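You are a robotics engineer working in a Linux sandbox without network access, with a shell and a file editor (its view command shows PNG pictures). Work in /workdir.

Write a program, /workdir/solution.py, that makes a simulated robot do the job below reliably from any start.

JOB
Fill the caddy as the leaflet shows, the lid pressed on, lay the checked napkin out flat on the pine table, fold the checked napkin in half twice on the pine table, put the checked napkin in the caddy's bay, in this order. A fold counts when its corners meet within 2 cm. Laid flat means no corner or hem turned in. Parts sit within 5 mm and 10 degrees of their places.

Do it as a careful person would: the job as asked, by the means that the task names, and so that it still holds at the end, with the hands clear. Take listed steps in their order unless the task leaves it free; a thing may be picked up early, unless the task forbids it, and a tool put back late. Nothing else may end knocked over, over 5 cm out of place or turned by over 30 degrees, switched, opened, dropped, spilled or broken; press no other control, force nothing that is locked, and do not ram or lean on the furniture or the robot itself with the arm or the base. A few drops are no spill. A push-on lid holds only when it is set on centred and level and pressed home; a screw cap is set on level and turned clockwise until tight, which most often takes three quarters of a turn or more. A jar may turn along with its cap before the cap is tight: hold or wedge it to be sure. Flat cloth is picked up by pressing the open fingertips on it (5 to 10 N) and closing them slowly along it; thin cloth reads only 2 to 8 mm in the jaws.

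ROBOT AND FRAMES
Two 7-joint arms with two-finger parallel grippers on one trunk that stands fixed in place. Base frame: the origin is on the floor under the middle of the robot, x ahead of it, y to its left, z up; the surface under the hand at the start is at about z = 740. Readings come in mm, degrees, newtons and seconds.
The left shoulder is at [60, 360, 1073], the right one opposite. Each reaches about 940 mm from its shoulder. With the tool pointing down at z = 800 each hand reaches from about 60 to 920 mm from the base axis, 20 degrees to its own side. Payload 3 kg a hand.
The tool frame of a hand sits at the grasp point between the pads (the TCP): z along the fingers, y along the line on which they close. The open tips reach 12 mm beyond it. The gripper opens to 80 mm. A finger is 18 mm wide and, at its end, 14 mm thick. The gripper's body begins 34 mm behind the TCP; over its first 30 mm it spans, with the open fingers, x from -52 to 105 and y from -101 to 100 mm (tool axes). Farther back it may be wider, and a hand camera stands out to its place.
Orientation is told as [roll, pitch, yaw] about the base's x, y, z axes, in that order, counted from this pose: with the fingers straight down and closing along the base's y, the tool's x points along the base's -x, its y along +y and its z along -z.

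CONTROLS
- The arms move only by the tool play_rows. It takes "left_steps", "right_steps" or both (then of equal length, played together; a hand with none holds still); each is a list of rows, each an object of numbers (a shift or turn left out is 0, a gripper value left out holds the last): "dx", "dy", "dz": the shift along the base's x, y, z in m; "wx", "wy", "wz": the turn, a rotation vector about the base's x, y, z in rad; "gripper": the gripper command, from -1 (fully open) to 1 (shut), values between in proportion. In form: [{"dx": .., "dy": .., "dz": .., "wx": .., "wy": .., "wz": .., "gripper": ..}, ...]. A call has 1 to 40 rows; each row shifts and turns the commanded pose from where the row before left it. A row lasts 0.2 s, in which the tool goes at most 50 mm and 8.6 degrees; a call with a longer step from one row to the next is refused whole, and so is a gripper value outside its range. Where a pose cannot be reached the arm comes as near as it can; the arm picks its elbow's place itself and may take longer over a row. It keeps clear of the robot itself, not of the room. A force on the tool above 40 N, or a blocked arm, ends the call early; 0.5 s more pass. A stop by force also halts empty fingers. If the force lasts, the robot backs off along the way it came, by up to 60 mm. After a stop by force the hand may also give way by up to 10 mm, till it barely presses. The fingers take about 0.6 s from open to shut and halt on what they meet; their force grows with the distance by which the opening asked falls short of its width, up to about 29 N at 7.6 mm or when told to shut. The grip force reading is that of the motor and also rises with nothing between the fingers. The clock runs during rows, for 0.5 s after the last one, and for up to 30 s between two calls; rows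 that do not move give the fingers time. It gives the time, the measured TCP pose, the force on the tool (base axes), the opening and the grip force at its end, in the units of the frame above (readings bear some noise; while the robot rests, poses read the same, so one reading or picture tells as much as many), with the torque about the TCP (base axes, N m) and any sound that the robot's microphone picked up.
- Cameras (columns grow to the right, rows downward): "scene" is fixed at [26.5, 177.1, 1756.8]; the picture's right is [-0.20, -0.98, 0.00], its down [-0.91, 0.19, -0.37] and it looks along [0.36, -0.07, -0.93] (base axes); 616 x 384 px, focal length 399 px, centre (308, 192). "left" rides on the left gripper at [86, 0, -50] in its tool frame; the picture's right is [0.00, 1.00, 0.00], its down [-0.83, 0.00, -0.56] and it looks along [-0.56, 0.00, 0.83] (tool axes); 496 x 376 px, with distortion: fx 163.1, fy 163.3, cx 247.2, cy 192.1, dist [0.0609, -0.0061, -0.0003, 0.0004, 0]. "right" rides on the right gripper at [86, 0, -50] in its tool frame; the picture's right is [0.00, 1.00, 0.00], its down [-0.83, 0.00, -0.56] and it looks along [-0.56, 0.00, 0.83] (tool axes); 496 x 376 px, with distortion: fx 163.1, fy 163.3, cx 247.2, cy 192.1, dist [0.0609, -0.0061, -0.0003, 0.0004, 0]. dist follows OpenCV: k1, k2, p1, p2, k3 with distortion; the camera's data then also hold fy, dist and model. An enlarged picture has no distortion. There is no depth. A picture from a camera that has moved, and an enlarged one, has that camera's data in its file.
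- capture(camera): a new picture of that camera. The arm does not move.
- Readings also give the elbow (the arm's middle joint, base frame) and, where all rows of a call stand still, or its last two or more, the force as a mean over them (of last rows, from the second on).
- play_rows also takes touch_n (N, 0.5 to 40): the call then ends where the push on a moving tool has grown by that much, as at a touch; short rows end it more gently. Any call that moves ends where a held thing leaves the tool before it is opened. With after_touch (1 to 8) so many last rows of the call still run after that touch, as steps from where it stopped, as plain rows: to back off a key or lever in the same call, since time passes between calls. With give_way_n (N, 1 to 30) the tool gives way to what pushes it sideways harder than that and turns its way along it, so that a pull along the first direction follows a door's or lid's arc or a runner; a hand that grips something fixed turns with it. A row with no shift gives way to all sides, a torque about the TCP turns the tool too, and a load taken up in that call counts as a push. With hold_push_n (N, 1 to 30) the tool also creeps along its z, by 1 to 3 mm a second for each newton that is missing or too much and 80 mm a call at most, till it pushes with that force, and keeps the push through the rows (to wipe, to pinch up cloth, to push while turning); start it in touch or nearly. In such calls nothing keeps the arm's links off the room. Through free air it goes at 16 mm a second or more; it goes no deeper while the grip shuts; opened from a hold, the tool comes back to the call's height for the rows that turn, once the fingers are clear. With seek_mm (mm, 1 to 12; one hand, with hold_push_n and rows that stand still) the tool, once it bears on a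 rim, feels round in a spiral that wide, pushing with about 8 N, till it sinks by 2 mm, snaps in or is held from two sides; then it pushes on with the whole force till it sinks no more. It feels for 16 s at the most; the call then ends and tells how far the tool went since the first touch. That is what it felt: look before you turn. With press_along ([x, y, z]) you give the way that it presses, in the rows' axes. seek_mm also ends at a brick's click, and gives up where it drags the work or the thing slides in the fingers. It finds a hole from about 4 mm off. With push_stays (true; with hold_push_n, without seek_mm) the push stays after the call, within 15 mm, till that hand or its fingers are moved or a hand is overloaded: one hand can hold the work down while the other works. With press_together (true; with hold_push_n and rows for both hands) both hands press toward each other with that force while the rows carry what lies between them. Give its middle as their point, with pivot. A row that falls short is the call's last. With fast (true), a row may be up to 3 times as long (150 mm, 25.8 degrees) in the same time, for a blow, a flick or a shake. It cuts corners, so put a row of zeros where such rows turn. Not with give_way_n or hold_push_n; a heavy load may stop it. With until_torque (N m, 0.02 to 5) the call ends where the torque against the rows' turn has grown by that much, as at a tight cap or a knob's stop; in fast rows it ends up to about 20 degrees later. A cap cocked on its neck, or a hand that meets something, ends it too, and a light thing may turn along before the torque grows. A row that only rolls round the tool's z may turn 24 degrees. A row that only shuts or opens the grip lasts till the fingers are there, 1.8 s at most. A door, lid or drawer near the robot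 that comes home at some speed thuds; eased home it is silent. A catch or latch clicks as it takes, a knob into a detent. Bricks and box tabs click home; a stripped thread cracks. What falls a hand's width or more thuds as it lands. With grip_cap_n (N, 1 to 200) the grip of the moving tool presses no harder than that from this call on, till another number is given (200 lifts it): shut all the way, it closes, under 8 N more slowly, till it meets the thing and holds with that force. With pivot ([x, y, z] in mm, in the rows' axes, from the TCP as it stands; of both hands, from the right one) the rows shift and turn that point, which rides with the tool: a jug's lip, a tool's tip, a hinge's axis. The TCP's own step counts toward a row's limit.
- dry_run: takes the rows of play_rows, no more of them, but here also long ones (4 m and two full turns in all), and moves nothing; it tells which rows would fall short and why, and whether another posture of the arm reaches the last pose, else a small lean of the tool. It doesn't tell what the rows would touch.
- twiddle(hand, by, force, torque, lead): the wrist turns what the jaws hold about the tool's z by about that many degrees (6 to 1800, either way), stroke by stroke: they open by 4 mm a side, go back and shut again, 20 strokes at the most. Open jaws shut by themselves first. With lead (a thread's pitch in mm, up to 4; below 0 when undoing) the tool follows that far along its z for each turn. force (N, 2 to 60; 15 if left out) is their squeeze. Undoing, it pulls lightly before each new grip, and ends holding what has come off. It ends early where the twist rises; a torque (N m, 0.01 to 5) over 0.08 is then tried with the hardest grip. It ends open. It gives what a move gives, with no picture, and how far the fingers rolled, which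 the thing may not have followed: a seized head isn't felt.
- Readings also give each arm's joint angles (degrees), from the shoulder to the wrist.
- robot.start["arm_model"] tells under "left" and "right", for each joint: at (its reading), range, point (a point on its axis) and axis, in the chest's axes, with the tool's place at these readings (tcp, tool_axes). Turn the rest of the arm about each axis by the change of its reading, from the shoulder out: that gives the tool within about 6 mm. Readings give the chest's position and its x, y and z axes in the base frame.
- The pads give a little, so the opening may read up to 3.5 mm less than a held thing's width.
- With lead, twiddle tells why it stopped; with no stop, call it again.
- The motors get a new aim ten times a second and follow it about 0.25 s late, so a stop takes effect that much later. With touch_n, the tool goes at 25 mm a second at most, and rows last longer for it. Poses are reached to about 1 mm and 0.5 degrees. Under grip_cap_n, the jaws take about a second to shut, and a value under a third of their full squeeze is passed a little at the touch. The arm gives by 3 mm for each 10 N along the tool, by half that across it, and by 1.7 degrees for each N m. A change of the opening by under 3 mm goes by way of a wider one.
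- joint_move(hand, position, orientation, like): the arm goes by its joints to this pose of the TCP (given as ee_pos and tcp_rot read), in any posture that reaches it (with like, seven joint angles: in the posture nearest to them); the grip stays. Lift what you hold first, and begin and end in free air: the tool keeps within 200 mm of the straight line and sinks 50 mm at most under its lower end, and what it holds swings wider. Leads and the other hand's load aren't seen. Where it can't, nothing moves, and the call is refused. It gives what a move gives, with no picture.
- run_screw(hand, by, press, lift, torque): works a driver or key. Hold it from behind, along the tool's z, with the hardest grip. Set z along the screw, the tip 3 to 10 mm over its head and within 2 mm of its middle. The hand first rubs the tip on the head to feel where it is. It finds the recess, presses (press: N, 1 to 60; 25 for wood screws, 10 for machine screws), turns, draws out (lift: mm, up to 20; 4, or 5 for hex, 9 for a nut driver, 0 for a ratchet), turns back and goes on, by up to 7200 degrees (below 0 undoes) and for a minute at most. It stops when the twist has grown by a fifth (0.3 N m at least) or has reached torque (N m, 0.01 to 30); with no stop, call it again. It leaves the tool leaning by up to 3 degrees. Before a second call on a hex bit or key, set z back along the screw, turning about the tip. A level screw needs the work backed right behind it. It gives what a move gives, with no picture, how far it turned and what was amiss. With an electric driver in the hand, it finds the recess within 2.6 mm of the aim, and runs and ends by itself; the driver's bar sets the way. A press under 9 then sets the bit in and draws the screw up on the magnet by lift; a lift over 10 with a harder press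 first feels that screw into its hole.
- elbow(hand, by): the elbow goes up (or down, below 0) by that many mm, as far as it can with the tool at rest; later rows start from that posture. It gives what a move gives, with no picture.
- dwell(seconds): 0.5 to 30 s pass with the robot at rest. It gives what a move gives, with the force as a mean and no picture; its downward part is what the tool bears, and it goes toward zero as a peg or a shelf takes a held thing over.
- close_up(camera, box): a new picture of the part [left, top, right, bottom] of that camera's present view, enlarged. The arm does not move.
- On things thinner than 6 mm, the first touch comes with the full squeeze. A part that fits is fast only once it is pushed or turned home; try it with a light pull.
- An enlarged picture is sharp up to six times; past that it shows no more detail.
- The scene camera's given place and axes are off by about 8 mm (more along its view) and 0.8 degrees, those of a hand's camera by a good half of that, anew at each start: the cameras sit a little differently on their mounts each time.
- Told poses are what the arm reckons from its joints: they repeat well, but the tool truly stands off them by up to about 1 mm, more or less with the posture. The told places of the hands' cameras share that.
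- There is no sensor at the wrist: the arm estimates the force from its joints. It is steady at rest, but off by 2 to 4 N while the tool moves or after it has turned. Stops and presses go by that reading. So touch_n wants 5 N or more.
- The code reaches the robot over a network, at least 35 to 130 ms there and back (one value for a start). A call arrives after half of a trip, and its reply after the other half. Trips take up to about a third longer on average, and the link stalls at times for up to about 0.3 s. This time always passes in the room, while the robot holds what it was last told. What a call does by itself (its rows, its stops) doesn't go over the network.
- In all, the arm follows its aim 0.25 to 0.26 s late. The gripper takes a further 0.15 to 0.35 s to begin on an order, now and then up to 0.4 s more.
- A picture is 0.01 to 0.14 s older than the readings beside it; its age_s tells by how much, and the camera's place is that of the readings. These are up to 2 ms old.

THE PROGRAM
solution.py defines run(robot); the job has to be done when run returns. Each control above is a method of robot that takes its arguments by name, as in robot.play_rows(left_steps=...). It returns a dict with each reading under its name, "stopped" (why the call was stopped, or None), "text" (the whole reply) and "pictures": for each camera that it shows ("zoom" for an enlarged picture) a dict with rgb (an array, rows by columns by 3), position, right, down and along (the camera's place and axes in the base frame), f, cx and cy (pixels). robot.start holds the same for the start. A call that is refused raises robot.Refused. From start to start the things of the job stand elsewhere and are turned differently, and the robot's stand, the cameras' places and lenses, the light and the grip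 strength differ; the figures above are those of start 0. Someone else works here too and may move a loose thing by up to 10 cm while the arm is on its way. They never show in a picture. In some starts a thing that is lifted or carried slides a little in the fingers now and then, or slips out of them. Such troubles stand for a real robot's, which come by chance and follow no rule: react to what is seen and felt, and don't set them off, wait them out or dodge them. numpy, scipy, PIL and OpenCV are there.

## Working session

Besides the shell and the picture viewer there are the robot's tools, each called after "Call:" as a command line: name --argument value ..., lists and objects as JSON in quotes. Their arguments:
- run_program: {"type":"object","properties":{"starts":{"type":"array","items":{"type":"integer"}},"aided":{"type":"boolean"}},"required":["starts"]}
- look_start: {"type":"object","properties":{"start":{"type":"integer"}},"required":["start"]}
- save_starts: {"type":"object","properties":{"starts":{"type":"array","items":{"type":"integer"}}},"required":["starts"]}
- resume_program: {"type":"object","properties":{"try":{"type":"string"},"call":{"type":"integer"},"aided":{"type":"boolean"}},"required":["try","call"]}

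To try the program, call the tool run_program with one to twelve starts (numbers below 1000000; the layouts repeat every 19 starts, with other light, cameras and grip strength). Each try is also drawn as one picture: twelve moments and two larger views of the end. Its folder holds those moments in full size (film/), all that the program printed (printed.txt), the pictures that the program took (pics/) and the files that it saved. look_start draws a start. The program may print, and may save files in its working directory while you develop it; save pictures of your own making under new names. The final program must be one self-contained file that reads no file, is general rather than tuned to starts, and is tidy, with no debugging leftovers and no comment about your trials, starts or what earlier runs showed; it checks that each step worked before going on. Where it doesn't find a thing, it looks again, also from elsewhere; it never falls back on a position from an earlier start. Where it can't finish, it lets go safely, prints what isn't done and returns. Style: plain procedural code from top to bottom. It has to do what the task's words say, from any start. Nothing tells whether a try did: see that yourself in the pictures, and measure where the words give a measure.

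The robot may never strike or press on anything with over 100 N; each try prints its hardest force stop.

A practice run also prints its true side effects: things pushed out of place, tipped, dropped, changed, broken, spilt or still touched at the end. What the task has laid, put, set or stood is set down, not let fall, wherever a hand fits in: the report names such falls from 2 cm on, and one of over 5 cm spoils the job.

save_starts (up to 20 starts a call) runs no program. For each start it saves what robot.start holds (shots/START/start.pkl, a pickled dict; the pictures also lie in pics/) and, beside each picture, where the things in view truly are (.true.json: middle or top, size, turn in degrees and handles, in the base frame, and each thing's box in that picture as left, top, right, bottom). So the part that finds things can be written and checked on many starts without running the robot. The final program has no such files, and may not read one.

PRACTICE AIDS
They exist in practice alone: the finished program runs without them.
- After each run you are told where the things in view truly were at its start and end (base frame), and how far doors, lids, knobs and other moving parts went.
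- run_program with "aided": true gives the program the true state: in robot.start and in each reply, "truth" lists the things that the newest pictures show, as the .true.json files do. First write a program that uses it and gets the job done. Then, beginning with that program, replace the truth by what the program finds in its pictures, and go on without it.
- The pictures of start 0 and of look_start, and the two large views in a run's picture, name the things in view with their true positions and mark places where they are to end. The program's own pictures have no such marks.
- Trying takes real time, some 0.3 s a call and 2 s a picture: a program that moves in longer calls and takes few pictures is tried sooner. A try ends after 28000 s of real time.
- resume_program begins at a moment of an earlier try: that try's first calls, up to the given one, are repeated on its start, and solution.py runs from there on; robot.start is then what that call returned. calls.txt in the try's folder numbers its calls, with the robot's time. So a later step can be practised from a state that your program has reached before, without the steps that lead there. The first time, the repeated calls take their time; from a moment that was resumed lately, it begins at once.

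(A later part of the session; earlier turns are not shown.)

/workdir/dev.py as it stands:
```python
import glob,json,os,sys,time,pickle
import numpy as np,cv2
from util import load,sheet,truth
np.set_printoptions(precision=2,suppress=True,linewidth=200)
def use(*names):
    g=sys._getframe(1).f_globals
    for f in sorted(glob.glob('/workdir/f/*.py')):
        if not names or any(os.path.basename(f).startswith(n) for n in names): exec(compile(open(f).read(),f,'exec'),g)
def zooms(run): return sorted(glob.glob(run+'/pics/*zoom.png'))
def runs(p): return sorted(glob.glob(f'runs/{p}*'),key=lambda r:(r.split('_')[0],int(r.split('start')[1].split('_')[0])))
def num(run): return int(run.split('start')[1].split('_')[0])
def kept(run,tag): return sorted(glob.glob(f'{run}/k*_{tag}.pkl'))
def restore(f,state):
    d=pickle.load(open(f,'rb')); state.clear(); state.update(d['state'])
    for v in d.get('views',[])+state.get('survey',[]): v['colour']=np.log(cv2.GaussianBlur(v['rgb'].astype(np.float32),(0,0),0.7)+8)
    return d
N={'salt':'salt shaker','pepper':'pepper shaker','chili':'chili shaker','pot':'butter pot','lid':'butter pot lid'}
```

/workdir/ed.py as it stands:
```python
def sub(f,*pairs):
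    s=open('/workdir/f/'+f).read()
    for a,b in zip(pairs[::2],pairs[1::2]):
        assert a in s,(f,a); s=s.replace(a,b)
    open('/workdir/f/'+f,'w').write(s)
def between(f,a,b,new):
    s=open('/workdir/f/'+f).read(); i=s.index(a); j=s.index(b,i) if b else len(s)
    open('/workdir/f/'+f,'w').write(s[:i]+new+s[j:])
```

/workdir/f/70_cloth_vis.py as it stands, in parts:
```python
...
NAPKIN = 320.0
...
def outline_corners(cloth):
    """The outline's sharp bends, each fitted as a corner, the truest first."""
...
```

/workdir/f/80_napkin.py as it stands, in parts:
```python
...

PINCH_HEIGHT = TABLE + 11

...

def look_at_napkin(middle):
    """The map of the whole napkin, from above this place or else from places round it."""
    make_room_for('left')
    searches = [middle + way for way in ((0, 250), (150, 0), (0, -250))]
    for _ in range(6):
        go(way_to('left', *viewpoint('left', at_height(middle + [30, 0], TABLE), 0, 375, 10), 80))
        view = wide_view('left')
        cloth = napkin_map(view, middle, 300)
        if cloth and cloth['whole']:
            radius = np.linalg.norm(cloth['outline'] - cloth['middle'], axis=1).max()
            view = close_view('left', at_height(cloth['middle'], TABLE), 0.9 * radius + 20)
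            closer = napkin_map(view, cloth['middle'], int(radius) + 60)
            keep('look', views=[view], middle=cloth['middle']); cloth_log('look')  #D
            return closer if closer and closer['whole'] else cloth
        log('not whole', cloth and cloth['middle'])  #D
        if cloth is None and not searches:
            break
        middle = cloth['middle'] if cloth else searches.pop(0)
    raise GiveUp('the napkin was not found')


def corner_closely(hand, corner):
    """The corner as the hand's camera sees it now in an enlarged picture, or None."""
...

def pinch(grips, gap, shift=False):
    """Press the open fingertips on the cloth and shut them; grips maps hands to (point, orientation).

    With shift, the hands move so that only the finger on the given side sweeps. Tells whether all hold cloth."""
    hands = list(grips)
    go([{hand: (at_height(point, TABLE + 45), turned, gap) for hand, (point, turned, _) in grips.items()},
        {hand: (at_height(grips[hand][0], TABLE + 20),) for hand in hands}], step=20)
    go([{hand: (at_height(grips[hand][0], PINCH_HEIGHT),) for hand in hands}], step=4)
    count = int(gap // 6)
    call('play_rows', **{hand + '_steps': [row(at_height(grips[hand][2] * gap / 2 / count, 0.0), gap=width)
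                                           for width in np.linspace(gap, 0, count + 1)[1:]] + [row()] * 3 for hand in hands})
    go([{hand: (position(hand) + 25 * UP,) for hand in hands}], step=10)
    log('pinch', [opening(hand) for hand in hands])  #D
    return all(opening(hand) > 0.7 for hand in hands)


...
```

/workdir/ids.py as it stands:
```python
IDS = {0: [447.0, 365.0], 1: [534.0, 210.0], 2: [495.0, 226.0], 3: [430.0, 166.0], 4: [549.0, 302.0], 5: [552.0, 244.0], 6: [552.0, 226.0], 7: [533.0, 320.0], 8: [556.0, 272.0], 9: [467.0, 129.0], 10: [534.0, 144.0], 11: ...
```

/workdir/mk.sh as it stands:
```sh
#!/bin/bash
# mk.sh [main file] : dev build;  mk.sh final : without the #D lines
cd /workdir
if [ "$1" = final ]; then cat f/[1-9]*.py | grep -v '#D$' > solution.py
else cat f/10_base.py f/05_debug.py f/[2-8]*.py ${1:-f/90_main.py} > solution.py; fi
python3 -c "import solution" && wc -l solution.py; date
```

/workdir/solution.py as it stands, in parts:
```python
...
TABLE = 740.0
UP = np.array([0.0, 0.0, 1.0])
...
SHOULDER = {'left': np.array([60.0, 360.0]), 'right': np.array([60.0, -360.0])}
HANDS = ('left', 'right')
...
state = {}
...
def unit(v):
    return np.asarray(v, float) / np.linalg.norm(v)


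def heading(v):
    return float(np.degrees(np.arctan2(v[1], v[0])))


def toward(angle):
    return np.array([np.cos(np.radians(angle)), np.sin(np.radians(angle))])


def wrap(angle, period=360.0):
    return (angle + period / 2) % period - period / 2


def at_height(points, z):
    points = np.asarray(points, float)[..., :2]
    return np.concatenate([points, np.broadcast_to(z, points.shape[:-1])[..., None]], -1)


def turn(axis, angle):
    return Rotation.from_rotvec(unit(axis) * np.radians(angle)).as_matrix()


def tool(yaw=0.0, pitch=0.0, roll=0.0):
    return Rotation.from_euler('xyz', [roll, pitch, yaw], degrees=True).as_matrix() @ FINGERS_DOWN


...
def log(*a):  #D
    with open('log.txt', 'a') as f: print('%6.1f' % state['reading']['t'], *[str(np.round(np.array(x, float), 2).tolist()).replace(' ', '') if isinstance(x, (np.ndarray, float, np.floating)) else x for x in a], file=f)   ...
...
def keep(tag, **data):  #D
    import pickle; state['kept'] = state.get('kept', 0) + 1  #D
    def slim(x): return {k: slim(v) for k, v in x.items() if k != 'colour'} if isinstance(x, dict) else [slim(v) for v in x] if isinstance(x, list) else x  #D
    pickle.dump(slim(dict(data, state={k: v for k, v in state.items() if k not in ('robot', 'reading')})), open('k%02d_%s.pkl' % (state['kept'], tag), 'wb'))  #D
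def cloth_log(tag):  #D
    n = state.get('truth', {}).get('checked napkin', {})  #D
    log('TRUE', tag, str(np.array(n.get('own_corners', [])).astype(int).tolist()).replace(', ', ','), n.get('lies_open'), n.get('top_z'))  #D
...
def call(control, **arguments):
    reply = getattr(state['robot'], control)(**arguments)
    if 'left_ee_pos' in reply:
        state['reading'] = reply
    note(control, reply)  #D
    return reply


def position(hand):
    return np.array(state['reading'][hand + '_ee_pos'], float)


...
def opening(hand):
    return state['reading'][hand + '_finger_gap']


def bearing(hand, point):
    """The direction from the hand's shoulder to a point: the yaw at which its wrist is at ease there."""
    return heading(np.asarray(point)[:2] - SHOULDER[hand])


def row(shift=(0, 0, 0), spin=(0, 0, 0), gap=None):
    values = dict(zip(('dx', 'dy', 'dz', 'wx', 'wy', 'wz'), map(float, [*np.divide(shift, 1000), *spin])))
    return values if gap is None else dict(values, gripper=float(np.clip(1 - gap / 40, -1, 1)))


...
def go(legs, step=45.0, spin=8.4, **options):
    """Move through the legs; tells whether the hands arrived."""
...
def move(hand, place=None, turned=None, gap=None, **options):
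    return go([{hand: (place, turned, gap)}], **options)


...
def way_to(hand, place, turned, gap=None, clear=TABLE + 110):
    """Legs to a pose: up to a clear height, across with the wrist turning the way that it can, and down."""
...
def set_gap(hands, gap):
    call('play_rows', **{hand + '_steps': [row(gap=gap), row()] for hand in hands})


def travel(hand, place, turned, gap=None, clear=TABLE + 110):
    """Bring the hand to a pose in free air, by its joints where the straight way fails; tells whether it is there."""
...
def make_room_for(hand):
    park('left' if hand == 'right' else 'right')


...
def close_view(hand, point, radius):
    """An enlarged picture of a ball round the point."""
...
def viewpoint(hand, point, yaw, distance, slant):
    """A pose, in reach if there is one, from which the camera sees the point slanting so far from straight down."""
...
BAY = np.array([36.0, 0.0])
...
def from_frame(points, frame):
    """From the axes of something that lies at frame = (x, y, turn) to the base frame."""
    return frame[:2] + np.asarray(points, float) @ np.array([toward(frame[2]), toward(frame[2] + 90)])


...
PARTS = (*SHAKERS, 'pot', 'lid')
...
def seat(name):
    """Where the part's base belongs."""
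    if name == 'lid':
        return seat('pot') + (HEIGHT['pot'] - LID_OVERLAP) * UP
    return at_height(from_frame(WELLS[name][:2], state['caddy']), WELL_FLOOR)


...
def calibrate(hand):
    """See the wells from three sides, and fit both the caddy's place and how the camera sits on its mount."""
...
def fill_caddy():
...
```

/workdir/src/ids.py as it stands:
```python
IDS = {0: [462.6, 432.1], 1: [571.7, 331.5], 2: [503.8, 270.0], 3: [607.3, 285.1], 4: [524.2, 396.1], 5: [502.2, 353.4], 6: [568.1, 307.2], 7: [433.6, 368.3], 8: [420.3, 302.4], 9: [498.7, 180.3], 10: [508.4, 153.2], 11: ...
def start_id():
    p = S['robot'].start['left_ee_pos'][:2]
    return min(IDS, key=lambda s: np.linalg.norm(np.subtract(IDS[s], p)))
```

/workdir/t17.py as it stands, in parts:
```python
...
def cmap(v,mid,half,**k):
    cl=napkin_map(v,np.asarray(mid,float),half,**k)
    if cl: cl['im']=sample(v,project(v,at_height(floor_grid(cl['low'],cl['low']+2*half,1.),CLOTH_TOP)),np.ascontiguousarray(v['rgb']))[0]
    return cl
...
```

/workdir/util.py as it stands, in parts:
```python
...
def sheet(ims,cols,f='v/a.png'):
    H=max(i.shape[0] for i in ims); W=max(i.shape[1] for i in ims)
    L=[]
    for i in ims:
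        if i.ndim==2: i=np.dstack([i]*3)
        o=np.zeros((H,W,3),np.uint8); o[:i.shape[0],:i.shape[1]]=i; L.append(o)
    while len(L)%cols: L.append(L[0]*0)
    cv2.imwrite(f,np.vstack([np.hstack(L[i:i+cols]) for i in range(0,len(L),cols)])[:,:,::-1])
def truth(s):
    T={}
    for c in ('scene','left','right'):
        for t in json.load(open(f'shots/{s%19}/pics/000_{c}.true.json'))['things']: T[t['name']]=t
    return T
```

View /workdir/v/a.png

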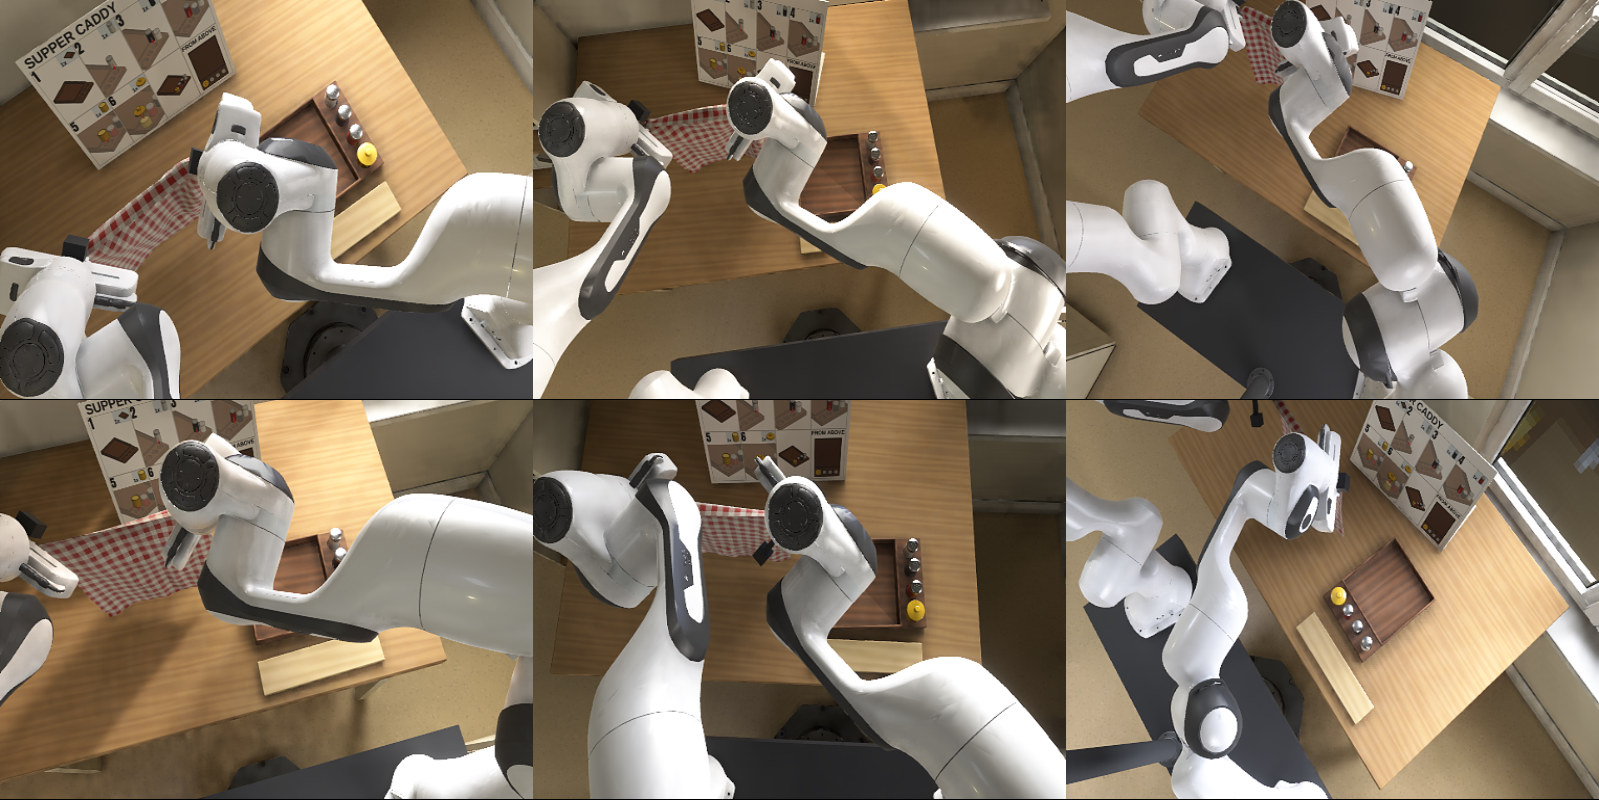

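```bash
cd /workdir; cat util.py | head -40; python3 - <<'E'
from dev import *
for s in range(19):
    T=truth(s); l=T.get('caddy leaflet'); t=T['pine table']['top']; c=T['supper caddy']
    print(s,'near',t[0]-390,'caddy',c['centre'][:2],{k:v for k,v in (l or {}).items() if k in('centre','size','turn','yaw','turned','turn_deg')} or l)
print(l)
E
cat kin.py | head -50
```

```text
import json,cv2,numpy as np,glob
def load(f):
    p=json.load(open(f[:-4]+'.json'))
    for k in ('position','right','down','along','dist'):
        if k in p: p[k]=np.array(p[k])
    p['rgb']=cv2.imread(f)[:,:,::-1].copy(); return p
def sheet(ims,cols,f='v/a.png'):
    H=max(i.shape[0] for i in ims); W=max(i.shape[1] for i in ims)
    L=[]
    for i in ims:
        if i.ndim==2: i=np.dstack([i]*3)
        o=np.zeros((H,W,3),np.uint8); o[:i.shape[0],:i.shape[1]]=i; L.append(o)
    while len(L)%cols: L.append(L[0]*0)
    cv2.imwrite(f,np.vstack([np.hstack(L[i:i+cols]) for i in range(0,len(L),cols)])[:,:,::-1])
def truth(s):
    T={}
    for c in ('scene','left','right'):
        for t in json.load(open(f'shots/{s%19}/pics/000_{c}.true.json'))['things']: T[t['name']]=t
    return T
0 near 255.0 caddy [495.0, -41.0] {'centre': [846.0, 238.0, 873.0], 'size': [420.0, 193.0, 265.0], 'yaw': -90.0}
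1 near 305.0 caddy [545.0, -141.0] {'centre': [917.0, 127.0, 873.0], 'size': [420.0, 193.0, 265.0], 'yaw': -91.0}
2 near 355.0 caddy [595.0, -91.0] None
3 near 255.0 caddy [495.0, -141.0] {'centre': [890.0, 123.0, 873.0], 'size': [420.0, 193.0, 265.0], 'yaw': -86.0}
4 near 305.0 caddy [544.0, -106.0] None
5 near 355.0 caddy [586.0, -82.0] None
6 near 305.0 caddy [548.0, -150.0] {'centre': [899.0, 111.0, 873.0], 'size': [420.0, 193.0, 265.0], 'yaw': -108.0}
7 near 305.0 caddy [545.0, -41.0] {'centre': [893.0, 189.0, 873.0], 'size': [420.0, 193.0, 265.0], 'yaw': -76.0}
8 near 305.0 caddy [545.0, -91.0] {'centre': [904.0, 130.0, 873.0], 'size': [420.0, 193.0, 265.0], 'yaw': -93.0}
9 near 305.0 caddy [547.0, -180.0] {'centre': [865.0, 54.0, 873.0], 'size': [420.0, 193.0, 265.0], 'yaw': -88.0}
10 near 305.0 caddy [543.0, -201.0] {'centre': [866.0, 28.0, 873.0], 'size': [420.0, 193.0, 265.0], 'yaw': -110.0}
11 near 305.0 caddy [539.0, -142.0] None
12 near 355.0 caddy [595.0, -41.0] None
13 near 255.0 caddy [495.0, 9.0] {'centre': [824.0, 240.0, 873.0], 'size': [420.0, 193.0, 265.0], 'yaw': -74.0}
14 near 355.0 caddy [595.0, -91.0] None
15 near 305.0 caddy [595.0, -71.0] {'centre': [910.0, 131.0, 873.0], 'size': [420.0, 193.0, 265.0], 'yaw': -80.0}
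16 near 305.0 caddy [545.0, -191.0] {'centre': [897.0, 65.0, 873.0], 'size': [420.0, 193.0, 265.0], 'yaw': -86.0}
17 near 305.0 caddy [546.0, -88.0] None
18 near 305.0 caddy [547.0, -158.0] {'centre': [889.0, 107.0, 873.0], 'size': [420.0, 193.0, 265.0], 'yaw': -97.0}
{'name': 'caddy leaflet', 'centre': [889.0, 107.0, 873.0], 'size': [420.0, 193.0, 265.0], 'yaw': -97.0, 'tilt': 0, 'foot_top_z': [740.0, 1005.0], 'box': [269, 231, 519, 397]}
import pickle,numpy as np
from scipy.spatial.transform import Rotation as Rot
from scipy.optimize import least_squares
d=pickle.load(open('shots/0/start.pkl','rb'))
AM=d['arm_model']; CH=np.array(d['chest position'])
DOWN=np.diag([-1.,1,-1])
def tool(yaw=0,pitch=0,roll=0): return Rot.from_euler('xyz',[roll,pitch,yaw],degrees=True).as_matrix()@DOWN
def fk(h,q,pts=False):
    m=AM[h]; R=np.eye(3); t=np.zeros(3); P=[]
    Rs=Rot.from_rotvec(np.array(m['axis'])*np.radians(np.array(q)-m['at'])[:,None]).as_matrix()
    for i in range(7):
        p=np.array(m['point'][i]); P.append(R@p+t+CH)
        t=R@(p-Rs[i]@p)+t; R=R@Rs[i]
    out=(R@np.array(m['tcp'])+t+CH, R@np.array(m['tool_axes']).T)
    return out+(np.array(P),) if pts else out
def ik(h,p,R,q0=None,w=0.002):
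    m=AM[h]; lo,hi=np.array(m['range']).T
    q0=np.array(m['at']) if q0 is None else np.clip(q0,lo+1e-3,hi-1e-3)
    def f(q):
        a,B=fk(h,q); return np.r_[a-p,Rot.from_matrix(B@R.T).as_rotvec()*200,(q-q0)*w]
    s=least_squares(f,q0,bounds=(lo,hi),max_nfev=100)
    return s.x,np.linalg.norm(s.fun[:6])
if __name__=='__main__':
    np.set_printoptions(precision=0,suppress=True)
    for r in (220,240,260,280,300,320):
      for z in (765,790,860):
        for pitch in (0,15):
            q,e=ik('right',np.array([60+r,-360,z]),tool(0,pitch))
            best=min((ik('right',np.array([60+r,-360,z]),tool(0,pitch),q+np.array([a,0,-a,0,a,0,0])) for a in (-50,50)),key=lambda x:x[1])
            print(r,z,pitch,q,round(e,1),best[0],round(best[1],1))
    for r in (760,780,800,820,840,860,880,900):
        print(r,[round(ik('right',np.array([60+r,-360,755]),tool(0,-pitch))[1],1) for pitch in (0,10,20,30,45)])
```

```bash
cd /workdir; cat src/e6.py | head -40; ls runs | grep 00[678] | tr '\n' ' '; for r in runs/008_*; do echo $r; grep -i "corners\|true\|open" $r/printed.txt $r/log.txt 2>/dev/null | cut -d: -f2- | cut -c1-150 | head -3; done | head -50
```

```text
VAR = {  # axis, face, opening, side, pin, z
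 1: ('d', 22, 36, 0, 1, 751.3), 15: ('d', 30, 44, 0, 1, 751.3), 16: ('d', 22, 36, 0, 1, 749.5), 0: ('d', 38, 52, 0, 1, 751.3),
 2: ('h', 26, 40, 9, 1, 751.3), 4: ('h2', 26, 40, 9, 1, 751.3), 5: ('d', 22, 36, 0, 0, 751.3), 7: ('d', 30, 44, 0, 0, 751.3),
 17: ('p', 20, 40, 12, 0, 751.3), 13: ('d', 14, 28, 0, 1, 751.3)}
def run(robot):
    begin(robot)
    kind, face, g0, side, pin, z = VAR[start_id()]
    log(VAR[start_id()])
    mid = np.array(S['truth']['checked napkin']['centre'])
    pic = overview('left', mid, 250)
    c, e1, e2 = corner_near(pic, corners()[2], 28); c = corners()[2][:2]
    u = unit(e1 + e2)
    if kind == 'd': a, b = u, np.array([-u[1], u[0]])
    if kind == 'h': a, b = e1, e2
    if kind == 'h2': a, b = e2, e1
    if kind == 'p': a, b = np.array([u[1], -u[0]]), u
    p = c + a * (face - g0 / 2) + b * side
    yaw = wrap(heading(a) + 90, 180)
    R = tool(yaw)
    go([{'left': (xyz(p, 850), R, g0)}, {'left': (xyz(p, 760), R)}])
    move('left', xyz(p, z), step=4); rep('down')
    box = [190, 190, 310, 281]
    call('close_up', camera='left', box=box)
    n = int(g0 // 6)
    d = xyz(a * (g0 / 2 / n if pin else 0.02), 0)
    rows = [row(d, g=g) for g in np.linspace(g0, 0, n + 1)[1:]] + [row()] * 3
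    call('play_rows', left_steps=rows[:n - 2]); call('close_up', camera='left', box=box)
    call('play_rows', left_steps=rows[n - 2:]); rep('shut')
    call('close_up', camera='left', box=box)
    p = pos('left')
    move('left', p + xyz(u * 10, 50), step=20); rep('lift')
    move('left', p + xyz(-u * 15, 3), step=20)
    move('left', g=24); move('left', pos('left') + [0, 0, 40]); rep('rel')
    call('close_up', camera='left', box=[160, 120, 340, 256])
006_start1 006_start10 006_start12 006_start14 006_start15 006_start16 006_start18 006_start4 006_start5 006_start6 006_start7 006_start8 007_start1 007_start15 007_start16 007_start18 007_start8 007_start9 008_start0 008_start1 008_start13 008_start15 008_start16 008_start17 008_start2 008_start4 008_start5 008_start7 runs/008_start0
runs/008_start1
runs/008_start13
runs/008_start15
runs/008_start16
runs/008_start17
runs/008_start2
runs/008_start4
runs/008_start5
runs/008_start7
```

```bash
cd /workdir; cat >> f/70_cloth_vis.py <<'E'
def four_sides(cloth):
    """Corners of the straight-sided figure that the outline follows: near right, near left, far left, far right."""
    points = cloth['outline'].astype(np.float32)
    centre, _, angle = cv2.minAreaRect(points)
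    local = (points - centre) @ np.array([toward(wrap(angle, 90)), toward(wrap(angle, 90) + 90)]).T
    local /= np.abs(local).max(0)
    lines = []
    for axis, sign in ((1, -1), (0, -1), (1, 1), (0, 1)):
        side = points[sign * local[:, axis] > 1.15 * np.abs(local[:, 1 - axis])]
        dx, dy, x, y = cv2.fitLine(side if len(side) > 1 else points, cv2.DIST_L1, 0, 0.01, 0.01).ravel()
        lines.append([-dy, dx, dx * y - dy * x])
    lines = np.array(lines, float)
    return np.array([np.linalg.lstsq(lines[[k, k - 3], :2], lines[[k, k - 3], 2], rcond=None)[0] for k in range(4)])


def side_lengths(corners):
    """Near, left, far and right."""
    return np.linalg.norm(corners - np.roll(corners, -1, 0), axis=1)


def shortfalls(cloth, corners):
    """How far the cloth stays short of each of these corners."""
    return np.array([np.linalg.norm(cloth['outline'] - corner, axis=1).min() for corner in corners])


E
python3 - <<'E'
from ed import *
between('80_napkin.py','PINCH_HEIGHT = ','def look_at_napkin','''PRESS_HEIGHT = TABLE + 11
INWARD = np.array([[1, 1], [1, -1], [-1, -1], [-1, 1]]) / np.sqrt(2)


def work_corner():
    """Where the near right corner of the spread napkin is to lie: on the table, in reach and clear of the caddy."""
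    y = max(state['caddy'][1] + 215, state['first caddy'][1] + 215, *(seat(name)[1] + 140 for name in PARTS))
    inner_reach = np.sqrt(max(0, 303 ** 2 - (y + NAPKIN - 10 - SHOULDER['left'][1]) ** 2))
    return np.array([max(state['near'] + 10, SHOULDER['left'][0] + inner_reach), y])


''')
s=open('f/80_napkin.py').read(); s=s[:s.index('def pinch(')]
s+='''def press_on(grips, gap):
    """Set the fingertips down on the cloth; grips maps hands to (point, orientation)."""
    arrived = go([{hand: (at_height(point, TABLE + 45), turned, gap) for hand, (point, turned) in grips.items()},
                  {hand: (at_height(point, TABLE + 20),) for hand, (point, _) in grips.items()}], step=20)
    return arrived and go([{hand: (at_height(point, PRESS_HEIGHT),) for hand, (point, _) in grips.items()}], step=4)


def pinch(grips, gap):
    """Press the open fingertips on the cloth, shut them slowly and lift a little; tells whether all hold cloth."""
    if not press_on(grips, gap):
        return False
    for _ in range(3):
        widths = np.linspace(gap, 0, max(2, int(gap // 6) + 1))[1:]
        reply = call('play_rows', **{hand + '_steps': [row(gap=width) for width in widths] + [row()] * 2 for hand in grips})
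        gap = min(opening(hand) for hand in grips)
        if not reply['stopped']:
            break
    go([{hand: (position(hand) + 15 * UP,) for hand in grips}], step=10)
    log('pinch', [opening(hand) for hand in grips])  #D
    return holds_cloth(grips)


def holds_cloth(hands):
    return all(0.9 < opening(hand) < 10 for hand in hands)


def release(hands, gap=24):
    set_gap(hands, gap)
    go([{hand: (position(hand) + 20 * UP,) for hand in hands}, {hand: (at_height(position(hand), TABLE + 110),) for hand in hands}], step=20)


def slide(hand, path):
    """Draw the shut fingertips along this path on the cloth, which they drag with them or smooth."""
    make_room_for(hand)
    turned = tool(bearing(hand, path[0]))
    if travel(hand, at_height(path[0], TABLE + 70), turned, 0) and press_on({hand: (path[0], turned)}, 0):
        go([{hand: (at_height(point, PRESS_HEIGHT),)} for point in path[1:]], step=15)
    move(hand, at_height(position(hand), TABLE + 110), step=30)


def within_reach(hand, point):
    return 298 < np.linalg.norm(point - SHOULDER[hand]) < 785


def near_hem(corners):
    """The likeliest two corners at the ends of a hem that faces the robot, for the left and the right hand."""
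    pairs = []
    for left in corners:
        for right in corners:
            hem = right['tip'] - left['tip']
            slants = wrap(left['inward'] - heading(hem) - 25), wrap(heading(-hem) - right['inward'] - 25)
            if (150 < np.linalg.norm(hem) < NAPKIN + 15 and hem[1] < -0.5 * abs(hem[0]) and max(np.abs(slants)) < 60
                    and (left['dyed'].sum() + right['dyed'].sum()) % 2):
                pairs.append((left['score'] * right['score'], {'left': left, 'right': right}))
    return max(pairs, key=lambda pair: pair[0], default=(0, None))[1]


def take_corners(pair, depth=14, gap=42):
    """Pinch a corner with each hand, each after a last look; tells whether both are held."""
    grips = {}
    for hand, corner in pair.items():
        if not travel(hand, at_height(corner['tip'], TABLE + 80), tool(corner['inward']), 80, clear=TABLE + 130):
            return False
        corner = corner_closely(hand, corner)
        log('hover', hand, corner and corner['tip'] - pair[hand]['tip'], corner and corner['score'])  #D
        if corner is None or corner['score'] < 0.45:
            return False
        grips[hand] = (corner['tip'] + depth * toward(corner['inward']), tool(corner['inward']))
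    return pinch(grips, gap)


def spread(work):
    """Lift the napkin by the two held corners, draw their hem straight, and lay it down from far to near."""
    def both(x, z, half, tilt=0):
        return {hand: (np.array([work[0] + x, work[1] + NAPKIN / 2 + side * half, z]), turn((0, 1, 0), -tilt) @ tool(-45 * side))
                for hand, side in zip(HANDS, (1, -1))}

    go([{hand: (position(hand) + 60 * UP,) for hand in HANDS}, both(230, 1095, 135, 25)], step=30)
    call('play_rows', left_steps=[row([0, 2, 0])] * 12, right_steps=[row([0, -2, 0])] * 12, touch_n=6)
    half = (position('left')[1] - position('right')[1]) / 2 - 1.5
    log('half', half)  #D
    go([both(335, 1075, half, 30), both(200, 905, half, 25), both(80, 790, half), both(10, 756, half)], step=25)
    release(HANDS)


def fold_path(start, end, landing):
    """Points on a low arch from one hem over to the other."""
    span = np.linalg.norm(end - start)
    return [at_height(start + along * (end - start), landing + height * span)
            for along, height in ((0.12, 0.14), (0.4, 0.34), (0.62, 0.3), (0.88, 0.11), (1.0, 0.0))]


'''
open('f/80_napkin.py','w').write(s)
E
cat > x2.py <<'E'
def layout():
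    T = state['truth']; n = T['checked napkin']['centre']
    return min(IDS, key=lambda k: abs(IDS[k][0] - n[0]) + abs(IDS[k][1] - n[1]))

def report(tag, cloth):
    q = four_sides(cloth); log('QUAD', tag, q.round(), side_lengths(q).round(), shortfalls(cloth, q).round(), round(cloth['area'] / 1024))
    return q

def fold_once(q, V):
    grips, ends = {}, {}
    for hand, (a, b, c) in (('right', (0, 3, 1)), ('left', (1, 2, 0))):
        along, side = unit(q[b] - q[a]), unit(q[c] - q[a])
        if V['across']:
            p = q[a] + 10 * (along + side); R = tool(heading(along + side)); e = q[b] + 10 * side - 3 * along; gap = 42
        else:
            gap = V['bite'] + 10
            p = q[a] + 11 * side + (V['bite'] - gap / 2) * along; R = tool(heading(along) + (90 if hand == 'right' else -90)); e = q[b] + 11 * side - 3 * along
        grips[hand] = (p, R); ends[hand] = e
    for hand in HANDS: travel(hand, at_height(grips[hand][0], TABLE + 80), grips[hand][1], gap)
    if not pinch(grips, gap): release(HANDS); return
    paths = {h: fold_path(grips[h][0], ends[h], TABLE + 26) for h in HANDS}
    spin = {h: V['spin'] * (1 if h == 'right' else -1) for h in HANDS}
    go([{h: (paths[h][k], turn((0, 1, 0), -t) @ turn(UP, spin[h] * t / 22) @ grips[h][1]) for h in HANDS} for k, t in enumerate((0, 10, 22, 22, 22))], step=20)
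    release(HANDS, 20)

def fold_twice(q, V):
    make_room_for('left')
    a, b = (q[0] + q[3]) / 2, (q[1] + q[2]) / 2
    along = unit(b - a); bite = V['bite'] + 4; gap = bite + 12
    p = a + (bite - gap / 2) * along; R = tool(heading(along) - 90)
    travel('left', at_height(p, TABLE + 80), R, gap)
    if not pinch({'left': (p, R)}, gap): release(['left']); return
    go([{'left': (x,)} for x in fold_path(p, b - 3 * along, TABLE + 19)], step=20)
    release(['left'], 20)

def stow(q, V):
    a, b = (q[1] + q[2]) / 2, (q[0] + q[3]) / 2
    along = unit(b - a); bite = 30; gap = bite + 14
    p = a + (bite - gap / 2) * along; R = tool(heading(along) + 90)
    travel('left', at_height(p, TABLE + 80), R, gap)
    if not pinch({'left': (p, R)}, gap): release(['left']); return
    way = toward(90 + wrap(state['caddy'][2], 90)); bay = from_frame(BAY, state['caddy']); R = tool(heading(way) - 90)
    go([{'left': (at_height(p + 60 * along, TABLE + 100),)}, {'left': (at_height(p + 130 * along, TABLE + 225),)},
        {'left': (at_height(bay - 70 * way, TABLE + 225), R)}, {'left': (at_height(bay - 78 * way, TABLE + 165),)},
        {'left': (at_height(bay + 0 * way, TABLE + 85),)}, {'left': (at_height(bay + 68 * way, TABLE + 26),)}], step=20)
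    release(['left'], 20)
    go(way_to('left', *viewpoint('left', at_height(bay, TABLE), bearing('left', bay), 300, 10), 80))
    view = close_view('left', at_height(bay, TABLE), 140); keep('bay', views=[view], middle=bay); cloth_log('bay')

def experiment(robot):
    state.update(robot=robot, reading=robot.start, placed=[], loose={}, wood={}, mount={hand: np.zeros(6) for hand in HANDS})
    state['truth'] = {t['name']: t for t in robot.start['truth']}
    L = layout()
    calibrate('right'); calibrate('left'); state['first caddy'] = state['caddy']
    V = [dict(across=0, bite=16, spin=0), dict(across=0, bite=24, spin=0), dict(across=1, bite=20, spin=0)][L % 3]
    fill_caddy(); log('FILLED', L, V)
    work = work_corner(); log('work', work)
    spots = {'right': work + [110, 0], 'left': work + [15, 300]}
    middle = work + 150
    for attempt in range(5):
        cloth = look_at_napkin(middle); middle = cloth['middle']
        corners = [corner_closely('left', c) or c for c in outline_corners(cloth)[:4] if c['score'] > 0.4]
        for c in corners: log('corner', c['tip'], c['inward'], c['score'], c['dyed'])
        pair = near_hem([c for c in corners if c['score'] > 0.6])
        if pair is None:
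            c = max(corners, key=lambda c: c['score']); p = c['tip'] + 22 * toward(c['inward'])
            slide('left', [p, np.array([max(work[0], p[0] - 100), p[1] + 150])])
        elif np.linalg.norm(pair['left']['tip'] - pair['right']['tip']) < 255 or not all(within_reach(h, pair[h]['tip']) for h in HANDS):
            side = 'left' if within_reach('right', pair['right']['tip']) and np.linalg.norm(pair['left']['tip'] - spots['left']) > 50 else 'right'
            c = pair[side]; other = pair['right' if side == 'left' else 'left']['tip']
            goal = spots[side] if np.linalg.norm(spots[side] - other) < 300 else other + 300 * unit(spots[side] - other)
            if np.linalg.norm(goal - other) < 275: goal = goal + [0, 1 if side == 'left' else -1] * np.array(290 - np.linalg.norm(goal - other))
            slide('left', [c['tip'] + 22 * toward(c['inward']), goal + 22 * toward(c['inward'])])
        elif take_corners(pair):
            spread(work); break
        else:
            release(HANDS)
    q = report('spread', look_at_napkin(work + 160))
    if abs(side_lengths(q) - 320).max() > 40: return
    fold_once(q, V)
    q = report('fold1', look_at_napkin(work + [240, 160]))
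    fold_twice(q, V)
    q = report('fold2', look_at_napkin(work + [240, 240]))
    stow(q, V)

def run(robot):
    try: experiment(robot)
    except Exception:
        import traceback; log('CRASH', traceback.format_exc()); print('CRASH')
E
cat ids.py x2.py > /tmp/main.py; ./mk.sh /tmp/main.py; python3 -m pyflakes solution.py 2>&1 | head; cat > /tmp/s.py <<'E'
import sys; sys.path.insert(0,'/workdir')
from t17 import *
use('20','60','80')
for run in runs('013'):
    fs=kept(run,'look')
    if not fs: continue
    d=restore(fs[0],state); cl=cmap(d['views'][0],d['middle'],170); cs=outline_corners(cl); p=near_hem([c for c in cs if c['score']>.6]); q=four_sides(cl)
    print(num(run),work_corner(),p and (p['left']['tip'],p['right']['tip']),side_lengths(q),shortfalls(cl,q))
E
python3 /tmp/s.py
```

```text
1305 solution.py
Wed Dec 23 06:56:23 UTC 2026
python3.13: No module named pyflakes
0 [335.87 175.31] (array([336.95, 464.4 ]), array([480.06, 238.49])) [123.65 243.2  234.17 190.89] [31.77  0.17 45.71  1.68]
1 [362.07  73.74] (array([449.39, 323.09]), array([541.89,  88.09])) [143.4  230.09 213.91 192.63] [27.27  0.45 37.8   8.83]
4 [357.01 109.93] (array([468.43, 419.53]), array([551.37, 173.35])) [187.16 238.18 231.35 175.61] [33.65  9.55 35.95 24.1 ]
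5 [372.11 134.13] (array([427.77, 331.17]), array([587.02, 105.73])) [198.32 241.62 244.92 146.79] [23.3   5.8  36.79  3.  ]
7 [356.92 172.79] (array([438.84, 408.55]), array([549.3 , 186.82])) [185.59 213.9  236.79 171.8 ] [38.21  0.31 38.29 13.89]
8 [353.71 124.46] (array([451.9 , 374.13]), array([584.06, 154.89])) [174.62 232.53 208.46 205.18] [30.05  7.81 29.28 40.96]
15 [347.47 145.75] (array([390.95, 335.51]), array([556.58, 172.87])) [156.47 269.31 261.52 135.92] [15.18  0.69 76.32  0.35]
16 [362.03  25.75] (array([458.09, 286.04]), array([574.32,  66.23])) [138.68 232.1  209.49 192.66] [33.26  1.55 32.03 14.9 ]
17 [352.71 128.3 ] None [210.19 251.7  221.07 181.45] [43.26  7.49 33.78 38.09]
```

```bash
cd /workdir; python3 - <<'E'
from ed import *
between('80_napkin.py','def near_hem','def take_corners','''def near_hem(cloth, corners):
    """The likeliest two corners at the ends of a hem that faces the robot, for the left and the right hand."""
    points, pairs = cloth['outline'][::8], []
    walked = np.cumsum(np.linalg.norm(points - np.roll(points, 1, 0), axis=1))
    for left in corners:
        for right in corners:
            hem = right['tip'] - left['tip']
            slants = wrap(left['inward'] - heading(hem) - 25), wrap(heading(-hem) - right['inward'] - 25)
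            ends = [walked[np.argmin(np.linalg.norm(points - corner['tip'], axis=1))] for corner in (left, right)]
            length = abs(wrap(ends[1] - ends[0], walked[-1]))
            log('   pair', np.linalg.norm(hem), length, np.array(slants))  #D
            if 150 < np.linalg.norm(hem) and length < NAPKIN + 45 and hem[1] < -0.5 * abs(hem[0]) and max(np.abs(slants)) < 60:
                unlike = (left['dyed'].sum() + right['dyed'].sum()) % 2
                pairs.append((left['score'] * right['score'] + 0.2 * unlike, {'left': left, 'right': right}))
    return max(pairs, key=lambda pair: pair[0], default=(0, None))[1]


''')
E
sed -i 's/near_hem(\[/near_hem(cloth, [/' x2.py; sed -i 's/near_hem(\[/near_hem(cl,[/; s/print(num(run).*/print(num(run),p and (p["left"]["tip"],p["right"]["tip"]),[(round(l[1]),round(l[2]),l[3].round()) for l in LOG if l[1]>150 and abs(l[3]).max()<60]); LOG.clear()/' /tmp/s.py; cat >> /tmp/s.py <<'E'
ims=[]
for f in kept('runs/013_start17','corner')[1::3]:
    d=restore(f,state); ims.append(d['views'][0]['rgb'])
sheet(ims,3)
E
python3 /tmp/s.py
```

```text
0 (array([336.95, 464.4 ]), array([480.06, 238.49])) [(267, 317, array([-27., -18.])), (267, 317, array([-32., -23.]))]
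1 (array([449.39, 323.09]), array([541.89,  88.09])) [(253, 318, array([-27., -19.])), (253, 318, array([-31., -23.]))]
4 (array([468.43, 419.53]), array([551.37, 173.35])) [(260, 325, array([-27., -33.])), (242, 368, array([-48., -28.])), (260, 325, array([-17., -23.])), (242, 368, array([-22.,  -2.]))]
5 (array([427.77, 331.17]), array([587.02, 105.73])) [(249, 355, array([-38., -23.])), (276, 325, array([-14., -31.])), (249, 355, array([-27., -12.])), (276, 325, array([-19., -36.]))]
7 (array([438.84, 408.55]), array([549.3 , 186.82])) [(248, 320, array([-20., -34.])), (248, 320, array([-16., -30.]))]
8 (array([451.9 , 374.13]), array([584.06, 154.89])) [(256, 322, array([-27., -32.])), (256, 347, array([-49., -23.])), (256, 322, array([-18., -23.])), (256, 347, array([-27.,  -1.]))]
15 (array([390.95, 335.51]), array([556.58, 172.87])) [(232, 345, array([-42.,   9.])), (253, 320, array([-21., -24.])), (232, 345, array([-59.,  -8.])), (161, 202, array([-24., -15.])), (253, 320, array([-26., -29.])), (227, 333, array([  6., -32.])), (161, 202, array([-35., -26.])), (227, 333, array([-18., -56.]))]
16 (array([458.09, 286.04]), array([574.32,  66.23])) [(249, 314, array([-31., -21.])), (249, 314, array([-29., -19.]))]
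17 (array([355.69, 402.26]), array([480.93, 173.58])) [(261, 301, array([-30., -43.])), (261, 301, array([ -7., -20.]))]
```

View /workdir/v/a.png

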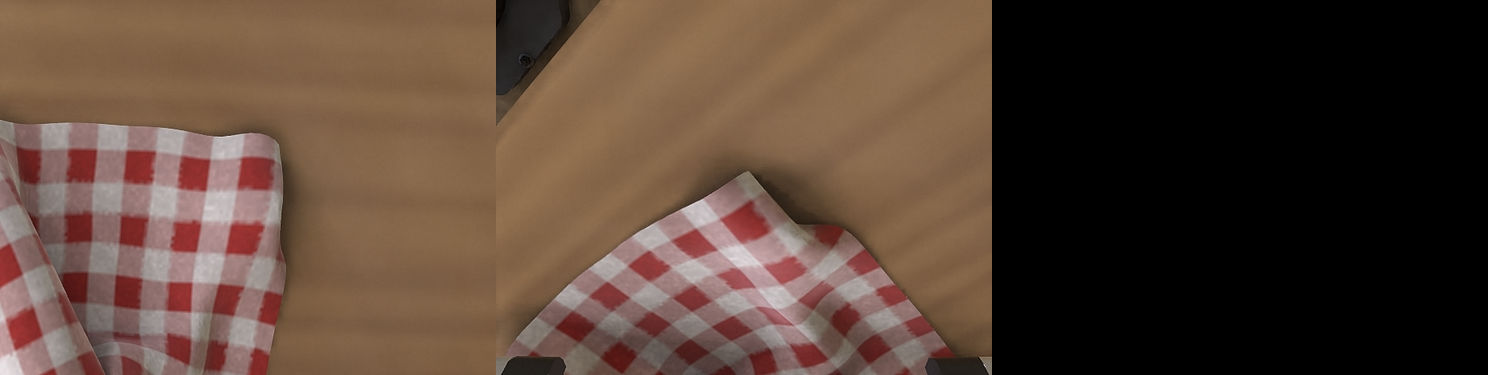

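```bash
cd /workdir; python3 - <<'E'
from ed import *
sub('80_napkin.py',"+ 0.2 * unlike,","+ 0.1 * unlike - abs(length - NAPKIN) / 100,","            log('   pair', np.linalg.norm(hem), length, np.array(slants))  #D\n","")
E
cat ids.py x2.py > /tmp/main.py; ./mk.sh /tmp/main.py
```

```text
1308 solution.py
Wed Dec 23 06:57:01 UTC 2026
```

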